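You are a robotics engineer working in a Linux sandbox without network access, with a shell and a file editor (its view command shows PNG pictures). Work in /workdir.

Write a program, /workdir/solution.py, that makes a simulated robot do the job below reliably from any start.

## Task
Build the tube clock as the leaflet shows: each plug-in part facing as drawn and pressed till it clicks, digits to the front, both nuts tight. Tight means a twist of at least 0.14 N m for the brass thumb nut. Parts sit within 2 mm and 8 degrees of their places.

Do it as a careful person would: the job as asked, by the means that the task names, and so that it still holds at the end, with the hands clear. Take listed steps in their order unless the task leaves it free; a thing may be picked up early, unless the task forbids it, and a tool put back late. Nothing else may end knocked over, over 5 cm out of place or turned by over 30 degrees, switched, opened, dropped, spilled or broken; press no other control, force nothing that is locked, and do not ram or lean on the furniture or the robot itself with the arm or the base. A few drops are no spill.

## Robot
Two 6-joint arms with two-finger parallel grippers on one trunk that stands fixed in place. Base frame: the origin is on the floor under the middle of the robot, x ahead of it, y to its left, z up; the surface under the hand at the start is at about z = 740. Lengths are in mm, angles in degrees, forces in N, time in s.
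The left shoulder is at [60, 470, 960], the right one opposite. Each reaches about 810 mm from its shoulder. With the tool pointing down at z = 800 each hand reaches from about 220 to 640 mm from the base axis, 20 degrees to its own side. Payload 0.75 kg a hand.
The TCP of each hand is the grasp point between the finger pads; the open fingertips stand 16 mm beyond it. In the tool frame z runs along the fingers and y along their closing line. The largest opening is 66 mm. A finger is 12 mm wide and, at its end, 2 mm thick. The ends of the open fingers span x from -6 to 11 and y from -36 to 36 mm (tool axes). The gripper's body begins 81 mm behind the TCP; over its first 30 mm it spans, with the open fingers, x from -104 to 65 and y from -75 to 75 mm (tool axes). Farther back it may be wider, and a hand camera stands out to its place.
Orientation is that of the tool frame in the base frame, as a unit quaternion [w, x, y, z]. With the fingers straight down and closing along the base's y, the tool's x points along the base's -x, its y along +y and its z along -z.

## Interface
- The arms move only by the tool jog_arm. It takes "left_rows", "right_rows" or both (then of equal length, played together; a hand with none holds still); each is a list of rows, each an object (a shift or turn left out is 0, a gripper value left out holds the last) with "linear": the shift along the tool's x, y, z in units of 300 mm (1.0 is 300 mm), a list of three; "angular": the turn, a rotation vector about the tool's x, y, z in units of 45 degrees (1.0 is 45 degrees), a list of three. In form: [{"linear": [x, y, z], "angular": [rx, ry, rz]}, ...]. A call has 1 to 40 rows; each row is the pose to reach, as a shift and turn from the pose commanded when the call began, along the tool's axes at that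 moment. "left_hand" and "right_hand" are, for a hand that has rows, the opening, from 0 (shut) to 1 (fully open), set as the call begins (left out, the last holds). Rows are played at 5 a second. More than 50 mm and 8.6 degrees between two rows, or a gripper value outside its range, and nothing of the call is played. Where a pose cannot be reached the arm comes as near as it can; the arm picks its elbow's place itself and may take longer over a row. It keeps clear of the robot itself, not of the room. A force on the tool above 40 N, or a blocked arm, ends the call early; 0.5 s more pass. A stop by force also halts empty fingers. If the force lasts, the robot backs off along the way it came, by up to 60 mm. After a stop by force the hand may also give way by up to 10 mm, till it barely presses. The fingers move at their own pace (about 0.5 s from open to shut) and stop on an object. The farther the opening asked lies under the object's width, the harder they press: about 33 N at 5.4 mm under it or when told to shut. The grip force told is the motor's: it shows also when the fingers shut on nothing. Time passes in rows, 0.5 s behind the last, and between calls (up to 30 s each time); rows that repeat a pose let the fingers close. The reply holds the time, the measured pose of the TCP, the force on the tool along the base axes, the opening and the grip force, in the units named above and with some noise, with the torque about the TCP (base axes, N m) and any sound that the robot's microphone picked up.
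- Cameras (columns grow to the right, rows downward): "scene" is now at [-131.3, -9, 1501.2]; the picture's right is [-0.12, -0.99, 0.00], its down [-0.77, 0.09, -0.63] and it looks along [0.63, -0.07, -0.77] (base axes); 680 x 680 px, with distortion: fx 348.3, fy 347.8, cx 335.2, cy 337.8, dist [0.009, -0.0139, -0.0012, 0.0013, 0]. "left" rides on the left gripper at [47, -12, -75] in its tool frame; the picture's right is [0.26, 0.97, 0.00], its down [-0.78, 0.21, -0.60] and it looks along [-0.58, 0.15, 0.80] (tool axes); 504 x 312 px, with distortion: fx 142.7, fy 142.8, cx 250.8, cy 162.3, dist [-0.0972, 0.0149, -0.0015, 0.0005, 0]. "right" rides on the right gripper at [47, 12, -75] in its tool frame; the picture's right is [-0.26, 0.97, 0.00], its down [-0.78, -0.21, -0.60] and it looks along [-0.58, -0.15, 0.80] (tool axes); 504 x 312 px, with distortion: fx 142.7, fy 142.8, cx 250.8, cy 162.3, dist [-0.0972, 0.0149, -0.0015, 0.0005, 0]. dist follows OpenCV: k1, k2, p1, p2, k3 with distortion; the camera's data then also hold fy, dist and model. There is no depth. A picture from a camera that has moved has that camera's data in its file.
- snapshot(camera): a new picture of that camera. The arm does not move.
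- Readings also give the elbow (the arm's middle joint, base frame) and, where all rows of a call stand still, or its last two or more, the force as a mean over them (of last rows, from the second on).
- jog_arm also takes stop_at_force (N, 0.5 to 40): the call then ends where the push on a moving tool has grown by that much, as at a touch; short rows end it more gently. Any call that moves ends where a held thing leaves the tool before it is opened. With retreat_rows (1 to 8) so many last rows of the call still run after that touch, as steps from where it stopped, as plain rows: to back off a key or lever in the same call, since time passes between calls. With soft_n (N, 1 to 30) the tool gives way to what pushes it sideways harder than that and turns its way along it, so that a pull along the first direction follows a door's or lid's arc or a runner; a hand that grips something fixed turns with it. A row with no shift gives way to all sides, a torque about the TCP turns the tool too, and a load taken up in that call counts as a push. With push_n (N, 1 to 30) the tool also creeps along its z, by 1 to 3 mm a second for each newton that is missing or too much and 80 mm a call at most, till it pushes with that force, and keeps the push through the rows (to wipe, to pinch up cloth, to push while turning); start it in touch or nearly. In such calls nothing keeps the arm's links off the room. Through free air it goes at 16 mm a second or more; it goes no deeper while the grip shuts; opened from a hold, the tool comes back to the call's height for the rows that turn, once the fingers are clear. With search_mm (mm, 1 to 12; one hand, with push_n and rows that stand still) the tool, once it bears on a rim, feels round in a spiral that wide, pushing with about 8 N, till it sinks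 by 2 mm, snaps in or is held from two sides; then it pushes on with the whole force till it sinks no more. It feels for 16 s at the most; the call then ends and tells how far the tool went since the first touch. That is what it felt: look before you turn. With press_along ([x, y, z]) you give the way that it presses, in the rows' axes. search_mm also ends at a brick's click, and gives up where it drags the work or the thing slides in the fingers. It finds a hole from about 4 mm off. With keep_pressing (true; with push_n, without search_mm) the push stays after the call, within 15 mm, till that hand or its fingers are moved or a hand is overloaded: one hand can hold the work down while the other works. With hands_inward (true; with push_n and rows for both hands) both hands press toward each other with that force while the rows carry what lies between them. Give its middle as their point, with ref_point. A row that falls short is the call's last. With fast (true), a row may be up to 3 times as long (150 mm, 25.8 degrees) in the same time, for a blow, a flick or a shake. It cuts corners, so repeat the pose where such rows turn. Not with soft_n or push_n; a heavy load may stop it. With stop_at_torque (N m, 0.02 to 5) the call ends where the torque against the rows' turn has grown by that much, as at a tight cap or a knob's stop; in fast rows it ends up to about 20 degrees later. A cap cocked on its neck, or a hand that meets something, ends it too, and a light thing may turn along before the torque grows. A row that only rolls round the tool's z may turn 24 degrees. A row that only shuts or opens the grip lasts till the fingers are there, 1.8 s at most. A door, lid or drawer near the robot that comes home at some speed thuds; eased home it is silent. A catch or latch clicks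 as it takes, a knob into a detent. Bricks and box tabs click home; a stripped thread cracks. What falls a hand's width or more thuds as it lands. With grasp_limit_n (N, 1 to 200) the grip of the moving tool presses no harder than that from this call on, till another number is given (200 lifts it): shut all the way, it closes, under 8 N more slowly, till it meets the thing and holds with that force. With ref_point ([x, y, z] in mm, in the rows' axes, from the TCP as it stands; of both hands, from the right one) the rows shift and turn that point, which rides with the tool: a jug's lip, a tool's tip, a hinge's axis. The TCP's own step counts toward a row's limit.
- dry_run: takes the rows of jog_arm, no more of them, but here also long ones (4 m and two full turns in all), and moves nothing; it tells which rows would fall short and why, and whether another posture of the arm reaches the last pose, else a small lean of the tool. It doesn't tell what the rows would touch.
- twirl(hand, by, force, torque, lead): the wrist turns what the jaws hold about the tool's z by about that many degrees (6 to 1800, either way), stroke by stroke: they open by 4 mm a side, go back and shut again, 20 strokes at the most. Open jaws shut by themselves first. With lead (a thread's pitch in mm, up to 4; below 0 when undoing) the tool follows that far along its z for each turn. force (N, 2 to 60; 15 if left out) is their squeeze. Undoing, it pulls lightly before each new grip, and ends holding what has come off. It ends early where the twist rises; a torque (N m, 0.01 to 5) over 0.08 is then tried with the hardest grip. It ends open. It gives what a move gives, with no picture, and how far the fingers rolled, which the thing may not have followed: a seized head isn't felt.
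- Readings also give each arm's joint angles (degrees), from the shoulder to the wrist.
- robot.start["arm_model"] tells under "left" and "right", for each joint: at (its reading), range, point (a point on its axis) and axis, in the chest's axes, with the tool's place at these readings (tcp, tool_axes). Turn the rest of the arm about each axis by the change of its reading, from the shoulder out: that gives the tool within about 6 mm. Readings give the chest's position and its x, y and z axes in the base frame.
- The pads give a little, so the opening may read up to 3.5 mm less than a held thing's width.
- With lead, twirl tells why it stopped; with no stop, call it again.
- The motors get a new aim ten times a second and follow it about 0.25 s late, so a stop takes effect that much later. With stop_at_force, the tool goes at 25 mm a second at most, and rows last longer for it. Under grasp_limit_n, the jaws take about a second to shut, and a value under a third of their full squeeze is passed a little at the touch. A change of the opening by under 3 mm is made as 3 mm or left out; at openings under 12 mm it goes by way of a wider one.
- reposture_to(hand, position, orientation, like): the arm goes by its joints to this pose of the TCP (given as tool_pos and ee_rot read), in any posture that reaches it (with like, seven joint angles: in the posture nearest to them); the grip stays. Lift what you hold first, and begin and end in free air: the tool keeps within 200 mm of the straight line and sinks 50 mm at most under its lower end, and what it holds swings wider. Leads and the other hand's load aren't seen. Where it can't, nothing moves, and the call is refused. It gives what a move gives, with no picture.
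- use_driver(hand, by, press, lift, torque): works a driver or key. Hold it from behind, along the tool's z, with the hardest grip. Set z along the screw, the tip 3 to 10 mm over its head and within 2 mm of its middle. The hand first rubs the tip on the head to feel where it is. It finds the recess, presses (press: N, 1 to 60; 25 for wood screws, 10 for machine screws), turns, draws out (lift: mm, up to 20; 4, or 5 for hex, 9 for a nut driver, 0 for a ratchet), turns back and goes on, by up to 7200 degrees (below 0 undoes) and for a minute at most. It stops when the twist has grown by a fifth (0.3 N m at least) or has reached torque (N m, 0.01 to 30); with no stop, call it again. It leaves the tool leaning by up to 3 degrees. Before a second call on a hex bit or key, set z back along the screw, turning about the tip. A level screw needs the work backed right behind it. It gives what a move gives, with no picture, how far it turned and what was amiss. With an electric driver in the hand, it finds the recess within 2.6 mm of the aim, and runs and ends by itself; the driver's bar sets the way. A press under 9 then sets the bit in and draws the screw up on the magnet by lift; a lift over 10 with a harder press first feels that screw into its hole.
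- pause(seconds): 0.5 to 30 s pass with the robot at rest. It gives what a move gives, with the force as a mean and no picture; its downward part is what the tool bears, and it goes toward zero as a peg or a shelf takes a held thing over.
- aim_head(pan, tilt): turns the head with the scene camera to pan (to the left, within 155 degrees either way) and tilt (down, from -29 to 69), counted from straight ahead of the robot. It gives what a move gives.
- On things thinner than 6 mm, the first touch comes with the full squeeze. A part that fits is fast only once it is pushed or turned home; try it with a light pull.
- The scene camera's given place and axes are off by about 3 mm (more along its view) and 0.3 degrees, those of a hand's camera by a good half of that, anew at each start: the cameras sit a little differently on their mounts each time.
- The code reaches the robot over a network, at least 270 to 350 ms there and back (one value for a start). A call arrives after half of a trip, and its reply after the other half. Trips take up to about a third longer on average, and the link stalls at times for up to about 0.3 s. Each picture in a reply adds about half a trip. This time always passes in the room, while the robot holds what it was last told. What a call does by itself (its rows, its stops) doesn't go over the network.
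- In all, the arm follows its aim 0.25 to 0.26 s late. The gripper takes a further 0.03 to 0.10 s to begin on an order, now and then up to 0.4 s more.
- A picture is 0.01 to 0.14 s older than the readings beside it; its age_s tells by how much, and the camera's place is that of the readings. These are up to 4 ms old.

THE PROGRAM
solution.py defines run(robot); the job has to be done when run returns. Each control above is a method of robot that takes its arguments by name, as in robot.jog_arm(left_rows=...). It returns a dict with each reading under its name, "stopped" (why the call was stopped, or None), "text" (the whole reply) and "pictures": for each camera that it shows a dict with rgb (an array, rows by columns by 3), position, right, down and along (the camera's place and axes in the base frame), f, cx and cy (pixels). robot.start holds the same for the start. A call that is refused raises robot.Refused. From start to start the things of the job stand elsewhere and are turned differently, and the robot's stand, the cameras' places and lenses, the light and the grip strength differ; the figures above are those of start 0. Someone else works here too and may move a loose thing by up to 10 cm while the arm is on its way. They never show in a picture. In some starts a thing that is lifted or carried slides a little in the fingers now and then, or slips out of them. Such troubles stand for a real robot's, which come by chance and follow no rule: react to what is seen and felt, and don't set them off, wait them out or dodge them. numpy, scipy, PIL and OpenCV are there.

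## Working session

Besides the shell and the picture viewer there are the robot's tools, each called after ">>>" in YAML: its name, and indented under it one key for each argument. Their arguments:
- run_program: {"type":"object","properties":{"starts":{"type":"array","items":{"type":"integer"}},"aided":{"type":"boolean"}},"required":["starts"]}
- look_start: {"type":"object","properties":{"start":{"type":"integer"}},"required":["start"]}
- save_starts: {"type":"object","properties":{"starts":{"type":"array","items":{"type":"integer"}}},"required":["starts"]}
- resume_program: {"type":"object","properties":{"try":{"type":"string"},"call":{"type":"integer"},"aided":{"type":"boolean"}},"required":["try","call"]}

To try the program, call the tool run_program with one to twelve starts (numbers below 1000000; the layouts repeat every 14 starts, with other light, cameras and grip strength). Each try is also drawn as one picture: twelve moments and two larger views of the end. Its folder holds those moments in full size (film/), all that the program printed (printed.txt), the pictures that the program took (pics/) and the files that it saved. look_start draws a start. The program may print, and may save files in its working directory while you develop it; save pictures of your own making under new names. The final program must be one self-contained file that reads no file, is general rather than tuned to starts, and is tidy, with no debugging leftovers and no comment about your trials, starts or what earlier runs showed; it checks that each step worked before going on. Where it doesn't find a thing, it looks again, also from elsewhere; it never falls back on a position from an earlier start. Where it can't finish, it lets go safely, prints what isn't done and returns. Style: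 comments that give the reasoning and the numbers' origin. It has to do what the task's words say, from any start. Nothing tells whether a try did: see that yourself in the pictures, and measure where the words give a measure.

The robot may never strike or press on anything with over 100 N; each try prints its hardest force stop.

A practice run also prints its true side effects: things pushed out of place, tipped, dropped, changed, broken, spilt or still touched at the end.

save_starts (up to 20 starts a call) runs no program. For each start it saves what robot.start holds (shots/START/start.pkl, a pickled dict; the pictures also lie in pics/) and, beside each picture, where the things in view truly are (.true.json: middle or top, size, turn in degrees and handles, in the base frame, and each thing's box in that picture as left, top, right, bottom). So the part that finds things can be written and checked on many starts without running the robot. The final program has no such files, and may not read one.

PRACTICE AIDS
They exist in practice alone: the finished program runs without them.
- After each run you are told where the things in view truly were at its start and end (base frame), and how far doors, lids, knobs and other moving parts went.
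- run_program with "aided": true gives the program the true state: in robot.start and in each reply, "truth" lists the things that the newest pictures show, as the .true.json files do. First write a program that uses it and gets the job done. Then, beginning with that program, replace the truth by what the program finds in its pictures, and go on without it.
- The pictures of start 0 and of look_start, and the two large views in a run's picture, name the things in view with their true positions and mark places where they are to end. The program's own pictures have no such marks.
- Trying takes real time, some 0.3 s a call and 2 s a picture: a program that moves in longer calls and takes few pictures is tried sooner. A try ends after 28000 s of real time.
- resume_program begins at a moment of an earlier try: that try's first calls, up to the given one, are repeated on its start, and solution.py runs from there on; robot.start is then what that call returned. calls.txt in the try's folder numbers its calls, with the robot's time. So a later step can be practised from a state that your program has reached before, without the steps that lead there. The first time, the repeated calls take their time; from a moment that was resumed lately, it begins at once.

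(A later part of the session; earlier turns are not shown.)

```bash
cd /workdir; ls; ls src dev runs; wc -l src/* dev/*.py; cat src/10_geom.py src/20_vision.py
```

```text
dev
pics
runs
shots
solution.py
src
start0
v
dev:
ba.pkl
ba1.py
ba2.py
baseP.pkl
baseP0.pkl
baseP1.pkl
basefit.pkl
basefit.py
basefit2.py
basefit3.py
basefit4.py
build.sh
common.py
e1.py
e2.py
e3.py
e4.py
e5.py
e6.py
fing.pkl
fingers.py
fingers2.py
fingers3.py
gam.py
gam2.py
h.py
j1.py
j2.py
j3.py
j4.py
kin1.pkl
kin1.py
kin2.py
kin3.py
lay.py
lib0.py
o1.txt
parts.py
shape.py
t1.py
view.py

runs:
002_start3
003_start0
004_start3
005_start3
006_start3
006_start7
007_start3
008_start3
008_start9
009_start3
010_start3
011_start3
012_start3
013_start3

src:
10_geom.py
20_vision.py
30_things.py
40_look.py
50_arm.py
55_room.py
60_calib.py
   76 src/10_geom.py
  315 src/20_vision.py
   62 src/30_things.py
   74 src/40_look.py
  234 src/50_arm.py
   73 src/55_room.py
   41 src/60_calib.py
   12 dev/ba1.py
   37 dev/ba2.py
   37 dev/basefit.py
   26 dev/basefit2.py
   12 dev/basefit3.py
   32 dev/basefit4.py
   17 dev/common.py
   17 dev/e1.py
   17 dev/e2.py
   13 dev/e3.py
   24 dev/e4.py
   35 dev/e5.py
   18 dev/e6.py
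   35 dev/fingers.py
   72 dev/fingers2.py
   50 dev/fingers3.py
   25 dev/gam.py
   18 dev/gam2.py
   64 dev/h.py
   17 dev/j1.py
   14 dev/j2.py
   14 dev/j3.py
   18 dev/j4.py
   10 dev/kin1.py
   44 dev/kin2.py
   17 dev/kin3.py
   22 dev/lay.py
   59 dev/lib0.py
   31 dev/parts.py
   25 dev/shape.py
   20 dev/t1.py
   17 dev/view.py
 1744 total
import time

import cv2
import numpy as np
from scipy.ndimage import map_coordinates
from scipy.optimize import least_squares
from scipy.spatial.transform import Rotation

# ----------------------------------------------------------------------------
# Poses.  A pose is a 4 x 4 matrix; lengths are in mm, angles in degrees.
# ----------------------------------------------------------------------------

X, Y, Z = np.eye(3)


def turn(vector):
    """The 3 x 3 matrix of a rotation vector."""
    return cv2.Rodrigues(np.radians(np.asarray(vector, float)))[0]


def turn_of(matrix):
    """The rotation vector of a rotation matrix or a pose."""
    return Rotation.from_matrix(matrix[:3, :3]).as_rotvec(degrees=True)


def pose(place=(0, 0, 0), axes=None):
    out = np.eye(4)
    out[:3, 3] = place
    if axes is not None:
        out[:3, :3] = axes[:3, :3]
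    return out


def level(x, y, z, yaw=0.0):
    """The pose of a thing that stands upright."""
    return pose((x, y, z), turn(Z * yaw))


def inv(frame):
    return pose(-frame[:3, :3].T @ frame[:3, 3], frame[:3, :3].T)


def carry(frame, points):
    """Points given in a frame, as seen from outside of it."""
    return np.asarray(points, float) @ frame[:3, :3].T + frame[:3, 3]


def shifted(frame, by):
    return pose(frame[:3, 3] + by, frame)


def nudged(frame, step):
    """A frame shifted by step[:3] and turned about its origin by step[3:]."""
    return pose(frame[:3, 3] + step[:3], turn(step[3:]) @ frame[:3, :3])


def gap(frame, other):
    """The step that takes other to frame."""
    return np.r_[frame[:3, 3] - other[:3, 3], turn_of(frame[:3, :3] @ other[:3, :3].T)]


def yaw_of(frame):
    return np.degrees(np.arctan2(frame[1, 0] - frame[0, 1], frame[0, 0] + frame[1, 1]))


def tilt_of(frame):
    return np.degrees(np.arccos(np.clip(frame[2, 2], -1, 1)))


def wrap(angle, period=360.0):
    return (angle + period / 2) % period - period / 2


def norm(vector):
    return float(np.linalg.norm(vector))


# ----------------------------------------------------------------------------
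# Seeing.  A thing is measured by drawing its model as the camera would see it
# and moving the model until drawing and picture agree.
# ----------------------------------------------------------------------------

# Four rays a pixel, on a turned grid so that edges fall in quarter-pixel steps.
SUB_PIXELS = np.array([(-1, -3), (3, -1), (1, 3), (-3, 1)]) / 8.0
FAR = np.float32(1e6)


def blur(image, sigma):
    if sigma <= 0:
        return image
    return cv2.GaussianBlur(image, (0, 0), sigma, borderType=cv2.BORDER_REPLICATE).reshape(image.shape)


def grow(mask, pixels):
    disc = cv2.getStructuringElement(cv2.MORPH_ELLIPSE, (2 * pixels + 1, 2 * pixels + 1))
    return cv2.dilate(mask.astype(np.uint8), disc) > 0


class Lens:
    """A camera's pixels and their rays, with OpenCV's distortion model."""

    def __init__(self, picture):
        self.height, self.width = picture["rgb"].shape[:2]
        self.focus = np.array([picture["f"], picture.get("fy", picture["f"])])
        self.middle = np.array([picture["cx"], picture["cy"]])
        self.dist = np.array(picture.get("dist", np.zeros(5)), float)
        grid = np.stack(np.meshgrid(np.arange(self.width), np.arange(self.height)), -1)
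        rays = self.rays(grid)[..., :2]
        by_row, by_column = np.gradient(rays, axis=(0, 1))
        slope = np.stack([by_column, by_row], -1)
        self.flat = rays.astype(np.float32)
        self.sub = np.stack([rays + slope @ offset for offset in SUB_PIXELS]).astype(np.float32)
        self.stretch = np.linalg.inv(slope).astype(np.float32)
        self.blur = 0.8
        self.widest = 1.3 * np.linalg.norm(rays, axis=-1).max()

    def bend(self, flat):
        k1, k2, p1, p2, k3 = self.dist
        x, y = flat[..., 0], flat[..., 1]
        r2 = x * x + y * y
        scale = 1 + r2 * (k1 + r2 * (k2 + r2 * k3))
        return np.stack([x * scale + 2 * p1 * x * y + p2 * (r2 + 2 * x * x),
                         y * scale + 2 * p2 * x * y + p1 * (r2 + 2 * y * y)], -1)

    def rays(self, pixels):
        wanted = (np.asarray(pixels, float) - self.middle) / self.focus
        flat = wanted.copy()
        for _ in range(25):
            flat -= 0.8 * (self.bend(flat) - wanted)
        return np.concatenate([flat, np.ones_like(flat[..., :1])], -1)

    def pixels(self, points):
        """Where points in the camera's frame fall; those behind it land outside the picture."""
        flat = points[..., :2] / np.maximum(points[..., 2:], 1e-3)
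        flat = flat / np.maximum(np.linalg.norm(flat, axis=-1, keepdims=True) / self.widest, 1)
        return self.bend(flat) * self.focus + self.middle

    def window(self, points, margin):
        """The part of the picture that holds these points, as left, top, right, bottom."""
        at = self.pixels(points)
        size = (self.width, self.height)
        return (*np.clip(np.floor(at.min(0) - margin), 0, size).astype(int),
                *np.clip(np.ceil(at.max(0) + margin + 1), 0, size).astype(int))


class Solid:
    """An upright prism.  Its outline and its holes are (x, y, radius) or (x, y, half length, half width).

    top, side and inner name its paints; faces with the same name share one colour.
    """

    def __init__(self, outline, low, high, top, side=None, holes=(), inner=None):
        self.outline, self.low, self.high, self.holes = outline, low, high, holes
        self.top, self.side = top, side or top
        self.inner = inner or self.side
        x, y, a, b = *outline[:3], outline[-1]
        if len(outline) == 3:
            rim = [(1.083 * np.cos(t), 1.083 * np.sin(t)) for t in np.arange(8) * np.pi / 4]
        else:
            rim = [(i, j) for i in (-1, -0.5, 0, 0.5, 1) for j in (-1, 1)]
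        self.corners = np.array([(x + a * i, y + b * j, z) for i, j in rim for z in (low, high)])

    def moved(self, x, y, z):
        def shift(shape):
            return (shape[0] + x, shape[1] + y) + tuple(shape[2:])
        return Solid(shift(self.outline), self.low + z, self.high + z, self.top, self.side,
                     [shift(hole) for hole in self.holes], self.inner)


def crossing(shape, eye, dx, dy):
    """Where rays enter and leave an upright outline, and whether they do so through its ends."""
    ex, ey = np.float32(eye[0] - shape[0]), np.float32(eye[1] - shape[1])
    if len(shape) == 3:
        square = dx * dx + dy * dy
        middle = -(ex * dx + ey * dy) / square
        rest = np.float32(shape[2] ** 2) * square - (ex * dy - ey * dx) ** 2
        half = np.sqrt(np.maximum(rest, 0)) / square
        return np.where(rest > 0, middle - half, FAR), middle + half, False, False
    mid_x, mid_y = -ex / dx, -ey / dy
    half_x, half_y = np.float32(shape[2]) / np.abs(dx), np.float32(shape[3]) / np.abs(dy)
    in_x, in_y, out_x, out_y = mid_x - half_x, mid_y - half_y, mid_x + half_x, mid_y + half_y
    return np.maximum(in_x, in_y), np.minimum(out_x, out_y), in_x > in_y, out_x < out_y


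def draw(solids, seen, lens, window):
    """Casts rays at solids whose pose in the camera's frame is seen.

    Gives each ray's face number (0: none) and depth, and the faces as (paint, kind).
    """
    left, top, right, bottom = window
    flat = lens.sub[:, top:bottom, left:right]
    axes = seen[:3, :3].astype(np.float32)
    rays = [flat[..., 0] * axes[0, k] + flat[..., 1] * axes[1, k] + axes[2, k] for k in range(3)]
    for ray in rays:
        ray[np.abs(ray) < 1e-6] = 1e-6
    eye = inv(seen)[:3, 3]
    depth = np.full(flat.shape[:3], FAR, np.float32)
    label = np.zeros(flat.shape[:3], np.int32)
    faces = {None: 0}

    def face(paint, kind):
        return faces.setdefault((paint, kind), len(faces))

    def wall(paint, kind, ends):
        if ends is False:
            return face(paint, kind)
        return np.where(ends, face(paint, kind + " end"), face(paint, kind))

    for solid in solids:
        a, b, c, d = lens.window(carry(seen, solid.corners), 2)
        part = np.s_[:, max(b - top, 0):max(d - top, 0), max(a - left, 0):max(c - left, 0)]
        dx, dy, dz = (ray[part] for ray in rays)
        if not dx.size:
            continue
        upper, lower = np.float32(solid.high - eye[2]) / dz, np.float32(solid.low - eye[2]) / dz
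        lid, floor = np.minimum(upper, lower), np.maximum(upper, lower)
        enter, leave, ends, _ = crossing(solid.outline, eye, dx, dy)
        hit = np.maximum(lid, enter)
        what = np.where(lid >= enter, face(solid.top, "top"), wall(solid.side, "side", ends))
        for hole in solid.holes:
            enter, beyond, _, ends = crossing(hole, eye, dx, dy)
            inside = (enter < hit) & (hit < beyond)
            hit = np.where(inside, beyond, hit)
            what = np.where(inside, wall(solid.inner, "inner", ends), what)
        nearer = (hit > 0) & (hit <= np.minimum(floor, leave)) & (hit < depth[part])
        np.copyto(depth[part], hit, where=nearer)
        np.copyto(label[part], what, where=nearer)
    return label, depth, list(faces)[1:]


def corners_of(solids):
    return np.concatenate([solid.corners for solid in solids])


def nominal(faces):
    """The faces' colours under even light; walls get a good half of what tops get."""
    return np.array([np.multiply(PAINTS[paint], 1.0 if kind == "top" else 0.55) for paint, kind in faces],
                    np.float32).reshape(-1, 3)


class Shot:
    """A picture, the pose of its camera and the pixels that show something else than the work."""

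    def __init__(self, rgb, lens, camera, hidden=None):
        self.image = np.asarray(rgb, np.float32)
        self.lens, self.camera = lens, camera
        self.hidden = np.zeros(self.image.shape[:2], bool) if hidden is None else hidden

    def pixels(self, points):
        return self.lens.pixels(carry(inv(self.camera), points))

    def on_level(self, pixels, height):
        """The points at that height that show in these pixels."""
        rays = self.lens.rays(pixels) @ self.camera[:3, :3].T
        return self.camera[:3, 3] + rays * (height - self.camera[2, 3]) / rays[..., 2:]

    def cover(self, solids, frame, margin=2):
        """The pixels that solids at this pose would fill."""
        seen = inv(self.camera) @ frame
        left, top, right, bottom = window = self.lens.window(carry(seen, corners_of(solids)), 2)
        mask = np.zeros_like(self.hidden)
        mask[top:bottom, left:right] = draw(solids, seen, self.lens, window)[0].any(0)
        return grow(mask, margin)

    def without(self, mask):
        return Shot(self.image, self.lens, self.camera, self.hidden | mask)


class Match:
    """A model at one pose, laid over a picture that is softened by soft pixels."""

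    def __init__(self, shot, solids, frame, soft=0.0, window=None, stiff=3.0):
        self.frame, self.shot = frame, shot
        self.seen = inv(shot.camera) @ frame
        self.window = window or shot.lens.window(carry(self.seen, corners_of(solids)), 5 + 2.5 * soft)
        left, top, right, bottom = self.window
        self.part = np.s_[top:bottom, left:right]
        self.score = self.shown = self.area = 0.0
        if min(right - left, bottom - top) < 6:
            return
        label, self.depth, self.faces = draw(solids, self.seen, shot.lens, self.window)
        size, count = label.shape[1:], len(self.faces) + 1
        slots = np.arange(size[0] * size[1]).reshape(size) * count
        shares = np.bincount((slots + label).ravel(), minlength=slots.size * count).astype(np.float32)
        self.sigma = float(np.hypot(shot.lens.blur, soft))
        self.shares = shares = blur(shares.reshape(*size, count) / len(SUB_PIXELS), self.sigma)
        free = (~shot.hidden[self.part]).astype(np.float32)
        self.body = 1 - shares[..., 0]
        self.area = float((self.body * free).sum())
        if self.area < 8:
            return
        self.shown = self.area / float(self.body.sum())
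        self.image = self.spread(shot.image[self.part], free, soft)
        # What lies behind the thing is taken to go on from around it.
        around = free * (self.body < 0.04)
        self.ground = self.spread(self.image, around, 1.5 + soft, always=True)
        self.weight = free * (blur(self.body, 1.0 + 0.5 * soft) > 0.02)
        self.paint(stiff)

    @staticmethod
    def spread(image, known, sigma, always=False):
        """A blur that draws on the known pixels alone; with always it fills the whole window."""
        if sigma <= 0:
            return image
        stack = np.dstack([image * known[..., None], known])
        sums = blur(stack, sigma)
        if always:
            sums += 0.01 * blur(stack, 2.5 * sigma) + 1e-4 * stack.mean((0, 1))
        return sums[..., :3] / np.maximum(sums[..., 3:], 1e-9)

    def paint(self, stiff):
        """Light differs from face to face, so each gets the colour that fits best; stiff pixels' worth
        of its nominal colour keeps the small ones sensible."""
        used = self.weight > 0
        shares = self.shares[used][:, 1:]
        rest = (self.image - self.shares[..., :1] * self.ground)[used]
        expected = nominal(self.faces)
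        plain = shares @ expected
        self.gain = (plain * rest).sum() / max((plain * plain).sum(), 1e-6)
        self.colours = np.linalg.solve(shares.T @ shares + stiff * np.eye(len(expected)),
                                       shares.T @ rest + stiff * self.gain * expected).astype(np.float32)
        self.own = self.shares[..., 1:] @ self.colours
        self.drawn = self.own + self.shares[..., :1] * self.ground
        self.error = self.edges(self.image - self.drawn)
        # The score is the share of the picture's edges that the drawing explains.
        left_over = (self.error ** 2).sum(-1)[used].sum()
        self.score = 1 - float(left_over / max((self.edges(self.image) ** 2).sum(-1)[used].sum(), 1e-6))

    def edges(self, image):
        """Takes out slow changes, such as shadows and sheen."""
        known = self.weight[..., None]
        sigma = 2.5 * self.sigma
        return (image - blur(image * known, sigma) / np.maximum(blur(known, sigma), 1e-4)) * known

    def equations(self):
        """The normal equations for a step of the pose (mm and degrees, in the camera's outer frame)."""
        lens, camera = self.shot.lens, self.shot.camera
        reach = int(2 * self.sigma + 1.5)
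        depth = self.depth.min(0)
        nearby = cv2.erode(depth, np.ones((2 * reach + 1, 2 * reach + 1), np.uint8))
        depth = np.where(depth < FAR, cv2.erode(depth, np.ones((3, 3), np.uint8)), nearby)
        used = (self.weight > 0) & (depth < FAR)
        slopes = []
        for axis in (1, 0):
            slope = np.gradient(self.own, axis=axis) - self.ground * np.gradient(self.body, axis=axis)[..., None]
            slopes.append(self.edges(slope)[used])
        flat, depth = lens.flat[self.part][used], depth[used]
        across = np.zeros((len(flat), 2, 3), np.float32)
        across[:, 0, 0] = across[:, 1, 1] = 1
        across[:, :, 2] = -flat
        per_mm = (lens.stretch[self.part][used] @ across / depth[:, None, None]) @ camera[:3, :3].T
        arms = carry(camera, np.c_[flat, np.ones(len(flat))] * depth[:, None]) - self.frame[:3, 3]
        flow = np.concatenate([per_mm, np.radians(np.cross(arms[:, None], per_mm))], -1)
        rows = -np.stack(slopes, -1) @ flow
        error = self.error[used]
        # Errors well above the usual ones come from things that the model lacks, and count less.
        size = blur((self.error ** 2).sum(-1), 1.0)[used] / 3
        usual = max(float(np.median(size)), 2.0)
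        weight = 1 / (usual + 0.25 * size) / (4 * np.pi * self.sigma ** 2)
        weighted = (rows * weight[:, None, None]).reshape(-1, 6)
        return weighted.T @ rows.reshape(-1, 6), weighted.T @ error.ravel()


def fit(shots, solids, frame, doubt, softs=(2.0, 0.7, 0.0), prior=None, rounds=4):
    """Moves solids from frame to where one picture or several show them.

    doubt tells by how many mm and degrees the prior pose may be off.  The answer is the first
    picture's Match, with the pose's information matrix as sure.
    """
    shots = shots if isinstance(shots, list) else [shots]
    prior = frame if prior is None else prior
    pull = np.diag(1 / np.square(np.asarray(doubt, float)))
    sure = pull
    for soft in softs:
        for _ in range(rounds):
            matches = [Match(shot, solids, frame, soft) for shot in shots]
            parts = [match.equations() for match in matches if match.shown]
            if not parts:
                break
            sure = pull + sum(part[0] for part in parts)
            step = np.linalg.solve(sure, sum(part[1] for part in parts) - pull @ gap(frame, prior))
            before = shots[0].pixels(carry(frame, solids[0].corners))
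            moved = np.median(np.linalg.norm(
                shots[0].pixels(carry(nudged(frame, step), solids[0].corners)) - before, axis=-1))
            frame = nudged(frame, step * min(1, (1.5 + 1.5 * soft) / max(moved, 1e-6)))
            if moved < 0.06 + 0.2 * soft:
                break
    best = matches[0]
    best.frame, best.sure = frame, sure
    return best
```

```bash
cd /workdir; cat src/30_things.py src/40_look.py src/50_arm.py
```

```text
PAINTS = {
    "walnut": (105, 72, 55), "board": (58, 82, 62), "ring": (235, 230, 220), "ring wall": (150, 160, 150),
    "black": (38, 38, 40), "red": (165, 55, 45), "blue": (50, 80, 165), "yellow": (235, 200, 50),
    "silver": (205, 205, 205), "brass": (185, 145, 50), "gold": (205, 165, 70), "pads": (85, 100, 62),
    "hole": (15, 15, 15), "beech": (215, 180, 130), "navy": (30, 35, 80), "white": (235, 235, 235),
    "lead": (220, 215, 205), "legs": (110, 110, 110), "print": (90, 90, 90), "grey": (60, 60, 62),
    "walnut rim": (105, 72, 55), "orange": (190, 105, 50), "mica": (200, 190, 175),
}

FINGER = [np.array(points, float) for points in (
    [(0, 0, 17), (9, 0.4, 18), (9.1, 2.5, 16), (16.4, 18, -20), (13, 3, -26), (22, 25, -44),
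     (20, 5.5, -69), (-25, 35, -55), (-28, 8.5, -71)],
    [(20, 11.5, -33), (24, 8, -42), (22, 9, -56), (14, 33, -33), (26, 33, -44), (22.5, 28, -56),
     (-20, 10, -60), (-18, 34, -71)],
    [(-2, 30, -52), (17, 29, -52), (14, 12, -85), (14, 34, -87), (-30, 12, -85), (-30, 45, -85),
     (-27, 10, -55)])]
FINGER_EDGES = [(np.array([(-3.2, 0.84, 10), (-14.0, 3.78, -20)]), (-1, 0)),
                (np.array([(9.94, 4.24, 12), (13.97, 12.92, -8)]), (0, -1))]


TABLE = 740.0
BOARD, SOCKET_RIM, RING_TOP, STUD_TOP = 16.7, 20.2, 24.0, 52.2
RING_Y, ROW_Y, STUD_X, STUD_Y = -14.0, 17.05, 98.0, 4.0
RINGS = (-74.0, -48.0, -13.0, 13.0, 48.0, 74.0)


def base_model():
    solids = [Solid((0, 0, 109.5, 34.55), 1.9, 13.8, "walnut rim", "walnut"),
              Solid((0, 0, 108.6, 33.65), 13.8, 14.4, "walnut", "walnut rim"), Solid((0, 0, 105, 30.8), 14.4, BOARD, "board")]
    for x in RINGS:
        at = (x, RING_Y)
        solids += [Solid((*at, 11.95), RING_TOP - 0.3, RING_TOP, "ring", holes=[(*at, 10.1)]),
                   Solid((*at, 11.95), BOARD, RING_TOP - 0.3, "ring", "ring wall", [(*at, 10.1)], "ring"),
                   Solid((*at, 10.2), BOARD, 22.5, "lead", "ring wall", [(*at, 8.5)]),
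                   Solid((*at, 5.8), BOARD, BOARD + 0.1, "pads", holes=[(*at, 4.2)])]
    for x, inside, paint in ((-55, (18.65, 8.45), "black"), (-2, (15.7, 9.65), "red"),
                             (40, (10.7, 9.65), "blue"), (70, (6.75,), "black")):
        solids.append(Solid((x, ROW_Y, *np.add(inside, 1.6)), BOARD, SOCKET_RIM, paint, holes=[(x, ROW_Y, *inside)]))
    solids += [Solid(mark, BOARD, BOARD + 0.1, paint) for mark, paint in (
        ((-69, ROW_Y, 2.8), "white"), ((-8.9, ROW_Y, 6.2, 6.2), "yellow"), ((37.6, ROW_Y, 6.2), "silver"))]
    for side in (1, -1):
        stud = (side * STUD_X, STUD_Y, 2.1)
        solids += [Solid(stud, BOARD, 43, "brass"), Solid(stud, 43, STUD_TOP, "gold")]
    return solids


BASE = base_model()
CHIP = [Solid((0, 0, 18, 6.7), 1.7, 7.9, "black"), Solid((0, 0, 18, 7.85), 0.2, 5.2, "legs", holes=[(0, 0, 30, 6.65)]),
        Solid((-14.8, 0, 2.55), 7.9, 8, "white"), Solid((3.15, 0, 11.9, 2.3), 7.9, 8, "print")]
RED = [Solid((0, 0, 15, 9), 0, 5, "black"), Solid((0, 0, 15, 9), 5, 6.9, "red"),
       Solid((-7.25, 0, 6.3, 6.45), 6.9, 14.6, "yellow"), Solid((8.1, 0, 4.4), 6.9, 15.7, "navy"),
       Solid((8.1, 0, 3.85), 15.7, 15.8, "silver")]
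BLUE = [Solid((0, 0, 10, 9), 0, 5.2, "black"), Solid((0, 0, 10, 9), 5.2, 7, "blue"),
        Solid((-2.55, 0, 6.3), 7, 10.9, "silver"), Solid((7.4, 0, 1.85, 4.8), 7, 9.3, "grey")]
BUZZER = [Solid((0, 0, 6), 0, 11.9, "black"), Solid((0, 0, 5.5), 11.9, 12, "white")]
SLEEVE = [Solid((0, 0, 7), 0, 19, "grey", "black", [(0, 0, 3.1)], "hole"), Solid((0, 0, 3.2), 0, 3, "hole")]
NUT = [Solid((0, 0, 10.4), 0.4, 12.3, "brass", holes=[(0, 0, 2.6)], inner="hole"), Solid((0, 0, 2.7), 0, 1.5, "hole")]
PLATE = [Solid((0, 0, 108, 29), 0, 2.8, "gold", holes=[(x, RING_Y, 10.5) for x in RINGS]
               + [(side * STUD_X, STUD_Y, 2.55) for side in (1, -1)])]
RAILS = [Solid((side * 74, 0, 6, 25), -12, 0, "beech") for side in (1, -1)]


def finger_points(points, opening, sign):
    return (points + (0, opening / 2, 0)) * (1, sign, 1)


def finger_mask(lens, mount, opening):
    """The pixels of a hand's picture that its own fingers and body fill."""
    mask = np.zeros((lens.height, lens.width), np.uint8)
    steps = np.linspace(0, 1, 6, endpoint=False)[:, None]
    for piece in FINGER:
        for sign in (1, -1):
            points = carry(inv(mount), finger_points(piece, opening, sign))
            points[:, 2] = np.maximum(points[:, 2], 2)
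            flat = (points[:, :2] / points[:, 2:]).astype(np.float32)
            hull = points[cv2.convexHull(flat, returnPoints=False)[:, 0]][:, None]
            rim = (hull * (1 - steps) + np.roll(hull, -1, 0) * steps).reshape(-1, 3)
            cv2.fillPoly(mask, [np.round(lens.pixels(rim) * 8).astype(np.int32)], 1, shift=3)
    mask[int(0.86 * lens.height):] = 1
    return grow(mask, 2)


def slide(shot, solids, frame, reach, soft=1.0):
    """Slides the model's drawing over the picture by up to reach pixels.

    Gives the best correlation and the pose moved across the line of sight to match.
    """
    seen = inv(shot.camera) @ frame
    left, top, right, bottom = window = shot.lens.window(carry(seen, corners_of(solids)), 3)
    if min(right - left, bottom - top) < 6:
        return 0.0, frame
    label, _, faces = draw(solids, seen, shot.lens, window)
    inside = (label > 0).mean(0, dtype=np.float32) * ~shot.hidden[top:bottom, left:right]
    if inside.sum() < 8:
        return 0.0, frame
    drawn = blur(np.vstack([PAINTS["beech"], nominal(faces)]).astype(np.float32)[label].mean(0), soft + shot.lens.blur)
    drawn = (drawn - Match.spread(drawn, inside, 4 + soft)) * inside[..., None]
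    image = Match.spread(shot.image, (~shot.hidden).astype(np.float32), soft + 0.1)
    image = (image - Match.spread(image, (~shot.hidden).astype(np.float32), 4 + soft)) * ~shot.hidden[..., None]
    image = np.pad(image, ((reach, reach), (reach, reach), (0, 0)))[top:bottom + 2 * reach, left:right + 2 * reach]
    energy = cv2.matchTemplate((image ** 2).sum(-1), inside.astype(np.float32), cv2.TM_CCORR)
    scores = cv2.matchTemplate(image, drawn.astype(np.float32), cv2.TM_CCORR) / np.sqrt(
        (energy + 20 * inside.sum()) * (drawn ** 2).sum() + 1e-6)
    row, column = np.unravel_index(scores.argmax(), scores.shape)
    rows, columns = np.nonzero(inside)
    middle = np.array([left + columns.mean(), top + rows.mean()])
    before, after = shot.lens.rays([middle, middle + (column - reach, row - reach)])
    before, after = before / norm(before), after / norm(after)
    swing = pose(axes=turn(np.degrees(np.cross(before, after))))
    return float(scores.max()), shot.camera @ swing @ seen



def find_mount(lens, grey, mount):
    """Shifts a camera's mount until the open fingers' straight edges fall where the picture shows them."""
    grey, given = blur(grey, 0.7), mount
    for reach in (7, 4, 2.5):
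        steps, rows, misses = np.arange(-reach, reach, 0.1), [np.eye(3) * 0.2], [0.2 * gap(given, mount)[:3]]
        for (tip, root), outside in FINGER_EDGES:
            for sign in (1, -1):
                points = finger_points(np.linspace(tip, root, 14), WIDEST, sign)
                at, *others = (lens.pixels(carry(inv(shifted(mount, by)), points)) for by in (0 * X, X, Y, Z))
                across = (at[-1] - at[0])[::-1] * (1, -1) / norm(at[-1] - at[0])
                across *= np.sign(across @ (np.multiply(outside, (sign, 1))))
                spots = at[:, None] + steps[:, None] * across
                beyond, before = (map_coordinates(grey, (spots + k * across).T[::-1]).T for k in (0.7, -0.7))
                rise = beyond - before
                found = (rise.max(1) > 8) & (rise.argmax(1) % (len(steps) - 1) > 0)
                if found.sum() > 5:
                    for half in np.array_split(np.flatnonzero(found), 2):
                        rows.append([[(other - at)[half].mean(0) @ across for other in others]])
                        misses.append([np.median(steps[rise.argmax(1)[half]])])
        mount = shifted(mount, np.linalg.lstsq(np.vstack(rows), np.concatenate(misses), rcond=None)[0])
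    return mount


# ----------------------------------------------------------------------------
# The arms.
# ----------------------------------------------------------------------------

# Link lengths as robot.start["arm_model"] gives them.
UPPER_ARM, FOREARM, HAND = np.array([59.55, 0.0, 300.0]), 300.0, 199.7
TOOL_DOWN = np.diag([-1.0, 1.0, -1.0])
WIDEST = 66.0
# The joints' ranges from the same model, less a few degrees; the wrist is kept bent, off its singular line.
LOWEST, HIGHEST = np.array([-120.0, -60, 14, -110, 6, -170]), np.array([120.0, 68, 150, 110, 122, 170])
# Friction: a joint stays put until its order leads by SLACK degrees, and then stops within SCATTER.
SLACK = np.array([0.11, 0.8, 0.32, 0.2, 0.12, 0.12])
SCATTER = np.array([0.06, 0.07, 0.11, 0.1, 0.14, 0.14])


def quaternion_axes(quaternion):
    w, x, y, z = quaternion
    return Rotation.from_quat([x, y, z, w]).as_matrix()


def heading_vector(heading):
    return turn(Z * heading)[:, 0]


def heading_of(vector):
    return float(np.degrees(np.arctan2(vector[1], vector[0])))


def pointing(heading, lean=0.0, toward=None):
    """Tool axes with the camera on the near side as one looks along heading, and the fingers
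    leaning from straight down toward that heading or another one."""
    way = heading_vector(heading if toward is None else toward)
    return turn(np.cross(way, Z) * lean) @ turn(Z * heading) @ TOOL_DOWN


def camera_pose(picture):
    left, _, right = np.linalg.svd(np.stack([picture["right"], picture["down"], picture["along"]], 1))
    return pose(picture["position"], left @ right)


class Kinematics:
    """An arm's six joints, counted about the base's z or y when all stand at 0."""

    def __init__(self, shoulder):
        self.shoulder = np.asarray(shoulder, float)

    def chain(self, joints):
        """The tool's pose and its Jacobian (mm and degrees for a degree)."""
        axes, place, lines = np.eye(3), self.shoulder, []
        for angle, axis, link in zip(joints, (Z, Y, Y, Z, Y, Z), (0 * Z, UPPER_ARM, FOREARM * Z, 0 * Z, 0 * Z, HAND * Z)):
            lines.append((axes @ axis, place))
            axes = axes @ turn(axis * angle)
            place = place + axes @ link
        directions, points = np.array(lines).transpose(1, 0, 2)
        return pose(place, axes), np.c_[np.radians(np.cross(directions, place - points)), directions].T

    def forward(self, joints):
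        return self.chain(joints)[0]

    def inverse(self, tool):
        """The joints for a pose with the elbow up and the wrist bent down, or None beyond reach."""
        wrist = tool[:3, 3] - HAND * tool[:3, 2] - self.shoulder
        out, far, upper = np.hypot(*wrist[:2]), norm(wrist), norm(UPPER_ARM)
        cosine = (upper ** 2 + far ** 2 - FOREARM ** 2) / (2 * upper * far)
        if abs(cosine) >= 1:
            return None
        waist = np.degrees(np.arctan2(wrist[1], wrist[0]))
        first = np.arctan2(out, wrist[2]) - np.arccos(cosine)
        second = np.degrees(np.arctan2(out - upper * np.sin(first), wrist[2] - upper * np.cos(first)))
        shoulder = np.degrees(first - np.arctan2(UPPER_ARM[0], UPPER_ARM[2]))
        rest = (turn(Z * waist) @ turn(Y * second)).T @ tool[:3, :3]
        roll, bend, spin = np.degrees([np.arctan2(rest[1, 2], rest[0, 2]), np.arccos(np.clip(rest[2, 2], -1, 1)),
                                       np.arctan2(rest[2, 1], -rest[2, 0])])
        return np.array([waist, shoulder, second - shoulder, roll, bend, spin])


class Arm(Kinematics):
    """An arm with its camera.  Poses are those of the real fingers, not the ones that the motors tell."""

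    def __init__(self, link, side):
        start = link.robot.start
        super().__init__(np.add(start["chest position"], start["arm_model"][side]["point"][1]))
        self.link, self.side = link, side
        self.signs = np.ones(6) if side == "right" else np.array([-1.0, 1, 1, -1, 1, -1])
        self.offsets, self.bend = np.zeros(6), np.eye(4)
        self.read(start)
        self.order = self.joints.copy()
        self.slack = SLACK.copy()
        self.unsure = np.array([np.diag([0.3, 0.2 * slack]) ** 2 for slack in SLACK])
        self.lens = Lens(start["pictures"][side])
        self.told_mount = inv(self.forward(self.joints)) @ camera_pose(start["pictures"][side])
        self.mount = self.told_mount.copy()
        self.brightest = np.zeros((self.lens.height, self.lens.width), np.float32)
        self.views = []
        link.arms.append(self)

    def read(self, reply):
        """The joint readings are rounded to 0.1 degrees, a millimetre at the tool; the pose sharpens them."""
        joints = np.delete(reply[self.side + "_joint angles"], 2) * self.signs
        told = pose(reply[self.side + "_tool_pos"], quaternion_axes(reply[self.side + "_ee_rot"]))
        tool, jacobian = self.chain(joints)
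        weights = 1 / np.array([0.1, 0.1, 0.1, 0.05, 0.05, 0.05])
        rows = np.vstack([jacobian * weights[:, None], np.eye(6) / 0.04])
        self.joints = joints + np.linalg.lstsq(rows, np.r_[gap(told, tool) * weights, np.zeros(6)], rcond=None)[0]
        self.force = np.array(reply[self.side + "_wrist_force"], float)
        self.torque = np.array(reply[self.side + "_torque"], float)
        self.opening = float(reply[self.side + "_opening"])

    def tool_at(self, joints):
        return self.forward(joints + self.offsets) @ self.bend

    @property
    def tool(self):
        return self.tool_at(self.joints)

    def solve(self, tool):
        joints = self.inverse(tool @ inv(self.bend))
        return None if joints is None else joints - self.offsets

    def leeway(self, tool):
        """By how many degrees the joints stay inside their ranges at this pose; below 0 it is out of reach."""
        joints = self.solve(tool)
        return -90.0 if joints is None else float(np.minimum(joints - LOWEST, HIGHEST - joints).min())

    def outward(self, point):
        return heading_of(point - self.shoulder)

    def play(self, orders, **options):
        """Sends a list of joint orders as rows.  Gives the last reply."""
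        steps, last = [], self.order
        for order in orders:
            step = gap(self.forward(order), self.forward(last))
            count = int(max(norm(step[:3]) / 44, norm(step[3:]) / 7.8)) + 1
            steps += [last + (order - last) * (k + 1) / count for k in range(count)]
            last = order
        for first in range(0, len(steps), 40):
            part, back = steps[first:first + 40], inv(self.forward(self.order))
            moves = [back @ self.forward(order) for order in part]
            rows = [{"linear": (move[:3, 3] / 300).tolist(), "angular": (turn_of(move) / 45).tolist()} for move in moves]
            reply = self.link.call("jog_arm", **{self.side + "_rows": rows}, **options)
            self.order = part[-1]
            if reply["stopped"] or "out of reach" in reply["text"]:
                self.lose_track()
                reply["short"] = True
                break
        return reply

    def lose_track(self):
        """After a stop, or a call that feels its own way, the robot goes on from about where it stands."""
        self.order = self.joints.copy()
        self.unsure[:, 0, 0] += 0.6 ** 2

    def follow(self, path, hold=2, **options):
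        """Takes the joints along a path, each led by its slack, and then eases them."""
        orders, last, way = [], self.joints, np.zeros(6)
        start = self.joints
        for joints in path:
            moving = np.abs(joints - last) > SCATTER / 2
            way = np.where(moving, np.sign(joints - last), way)
            last = np.where(moving, joints, last)
            orders.append(joints + way * self.slack)
        reply = self.play(orders + orders[-1:] * hold + [path[-1]], **options)
        if "short" not in reply:
            self.learn(path[-1] - self.joints, way, np.abs(path[-1] - start).max())
        return reply

    def learn(self, short, way, travel):
        """A Kalman step for each joint's sag and slack, from how far it fell short."""
        for k in range(6):
            self.unsure[k] += np.diag([0.015 + 0.015 * min(travel, 30), 0.001 * min(travel, 30)]) ** 2
            if way[k]:
                effect = np.array([1.0, way[k]])
                gain = self.unsure[k] @ effect / (effect @ self.unsure[k] @ effect + SCATTER[k] ** 2)
                self.order[k] -= gain[0] * short[k]
                self.slack[k] = np.clip(self.slack[k] + gain[1] * short[k], SLACK[k] / 2, SLACK[k] * 2)
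                self.unsure[k] -= np.outer(gain, effect @ self.unsure[k])

    def line(self, target, pace=30.0, first=None):
        """Joint positions along the straight way to a pose."""
        first = self.joints if first is None else first
        start, goal = self.tool_at(first), self.solve(target)
        spin = goal[5] - first[5]
        step = gap(target @ pose(axes=turn(-Z * spin)), start)
        count = int(max(norm(step[:3]) / pace, norm(step[3:]) / 5, abs(spin) / 6.5)) + 1
        path = []
        for k in range(1, count):
            joints = self.solve(nudged(start, step * k / count) @ pose(axes=turn(Z * spin * k / count)))
            even = first + (goal - first) * k / count
            if joints is None or (np.minimum(joints - LOWEST, HIGHEST - joints)[:5] < 0).any():
                joints = even
            joints[5] = even[5] + wrap(joints[5] - even[5])
            path.append(joints)
        return path + [goal]

    def move(self, *targets, pace=30.0, **options):
        path = [self.joints]
        for target in targets:
            path += self.line(target, pace, path[-1])
        return self.follow(path[1:], **options)

    def settle(self, target, within=0.6, tries=4):
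        """Moves to a pose again and again until the readings have the fingers there; height counts half."""
        for _ in range(tries):
            miss = gap(target, self.tool)
            if norm(miss[:3] * (1, 1, 0.5)) < within and norm(miss[3:]) < 0.7:
                break
            self.move(target, pace=12)

    def grip(self, opening, **options):
        return self.play([self.order] * 3, **{self.side + "_hand": opening / WIDEST}, **options)

    def look(self):
        picture = self.link.call("snapshot", camera=self.side)["pictures"][self.side]
        # The joints creep; the picture's data tell where they had got to.
        flange, jacobian = self.chain(self.joints)
        self.joints = self.joints + np.linalg.lstsq(
            jacobian, gap(camera_pose(picture) @ inv(self.told_mount), flange), rcond=1e-3)[0]
        if self.opening > WIDEST - 0.5:
            self.brightest = np.maximum(self.brightest, picture["rgb"].mean(2, dtype=np.float32))
        return Shot(picture["rgb"], self.lens, self.tool @ self.mount, finger_mask(self.lens, self.mount, self.opening))


class Link:
    def __init__(self, robot):
        self.robot, self.arms = robot, []

    def call(self, name, **arguments):
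        reply = getattr(self.robot, name)(**arguments)
        if "left_tool_pos" in reply:
            for arm in self.arms:
                arm.read(reply)
        return reply
```

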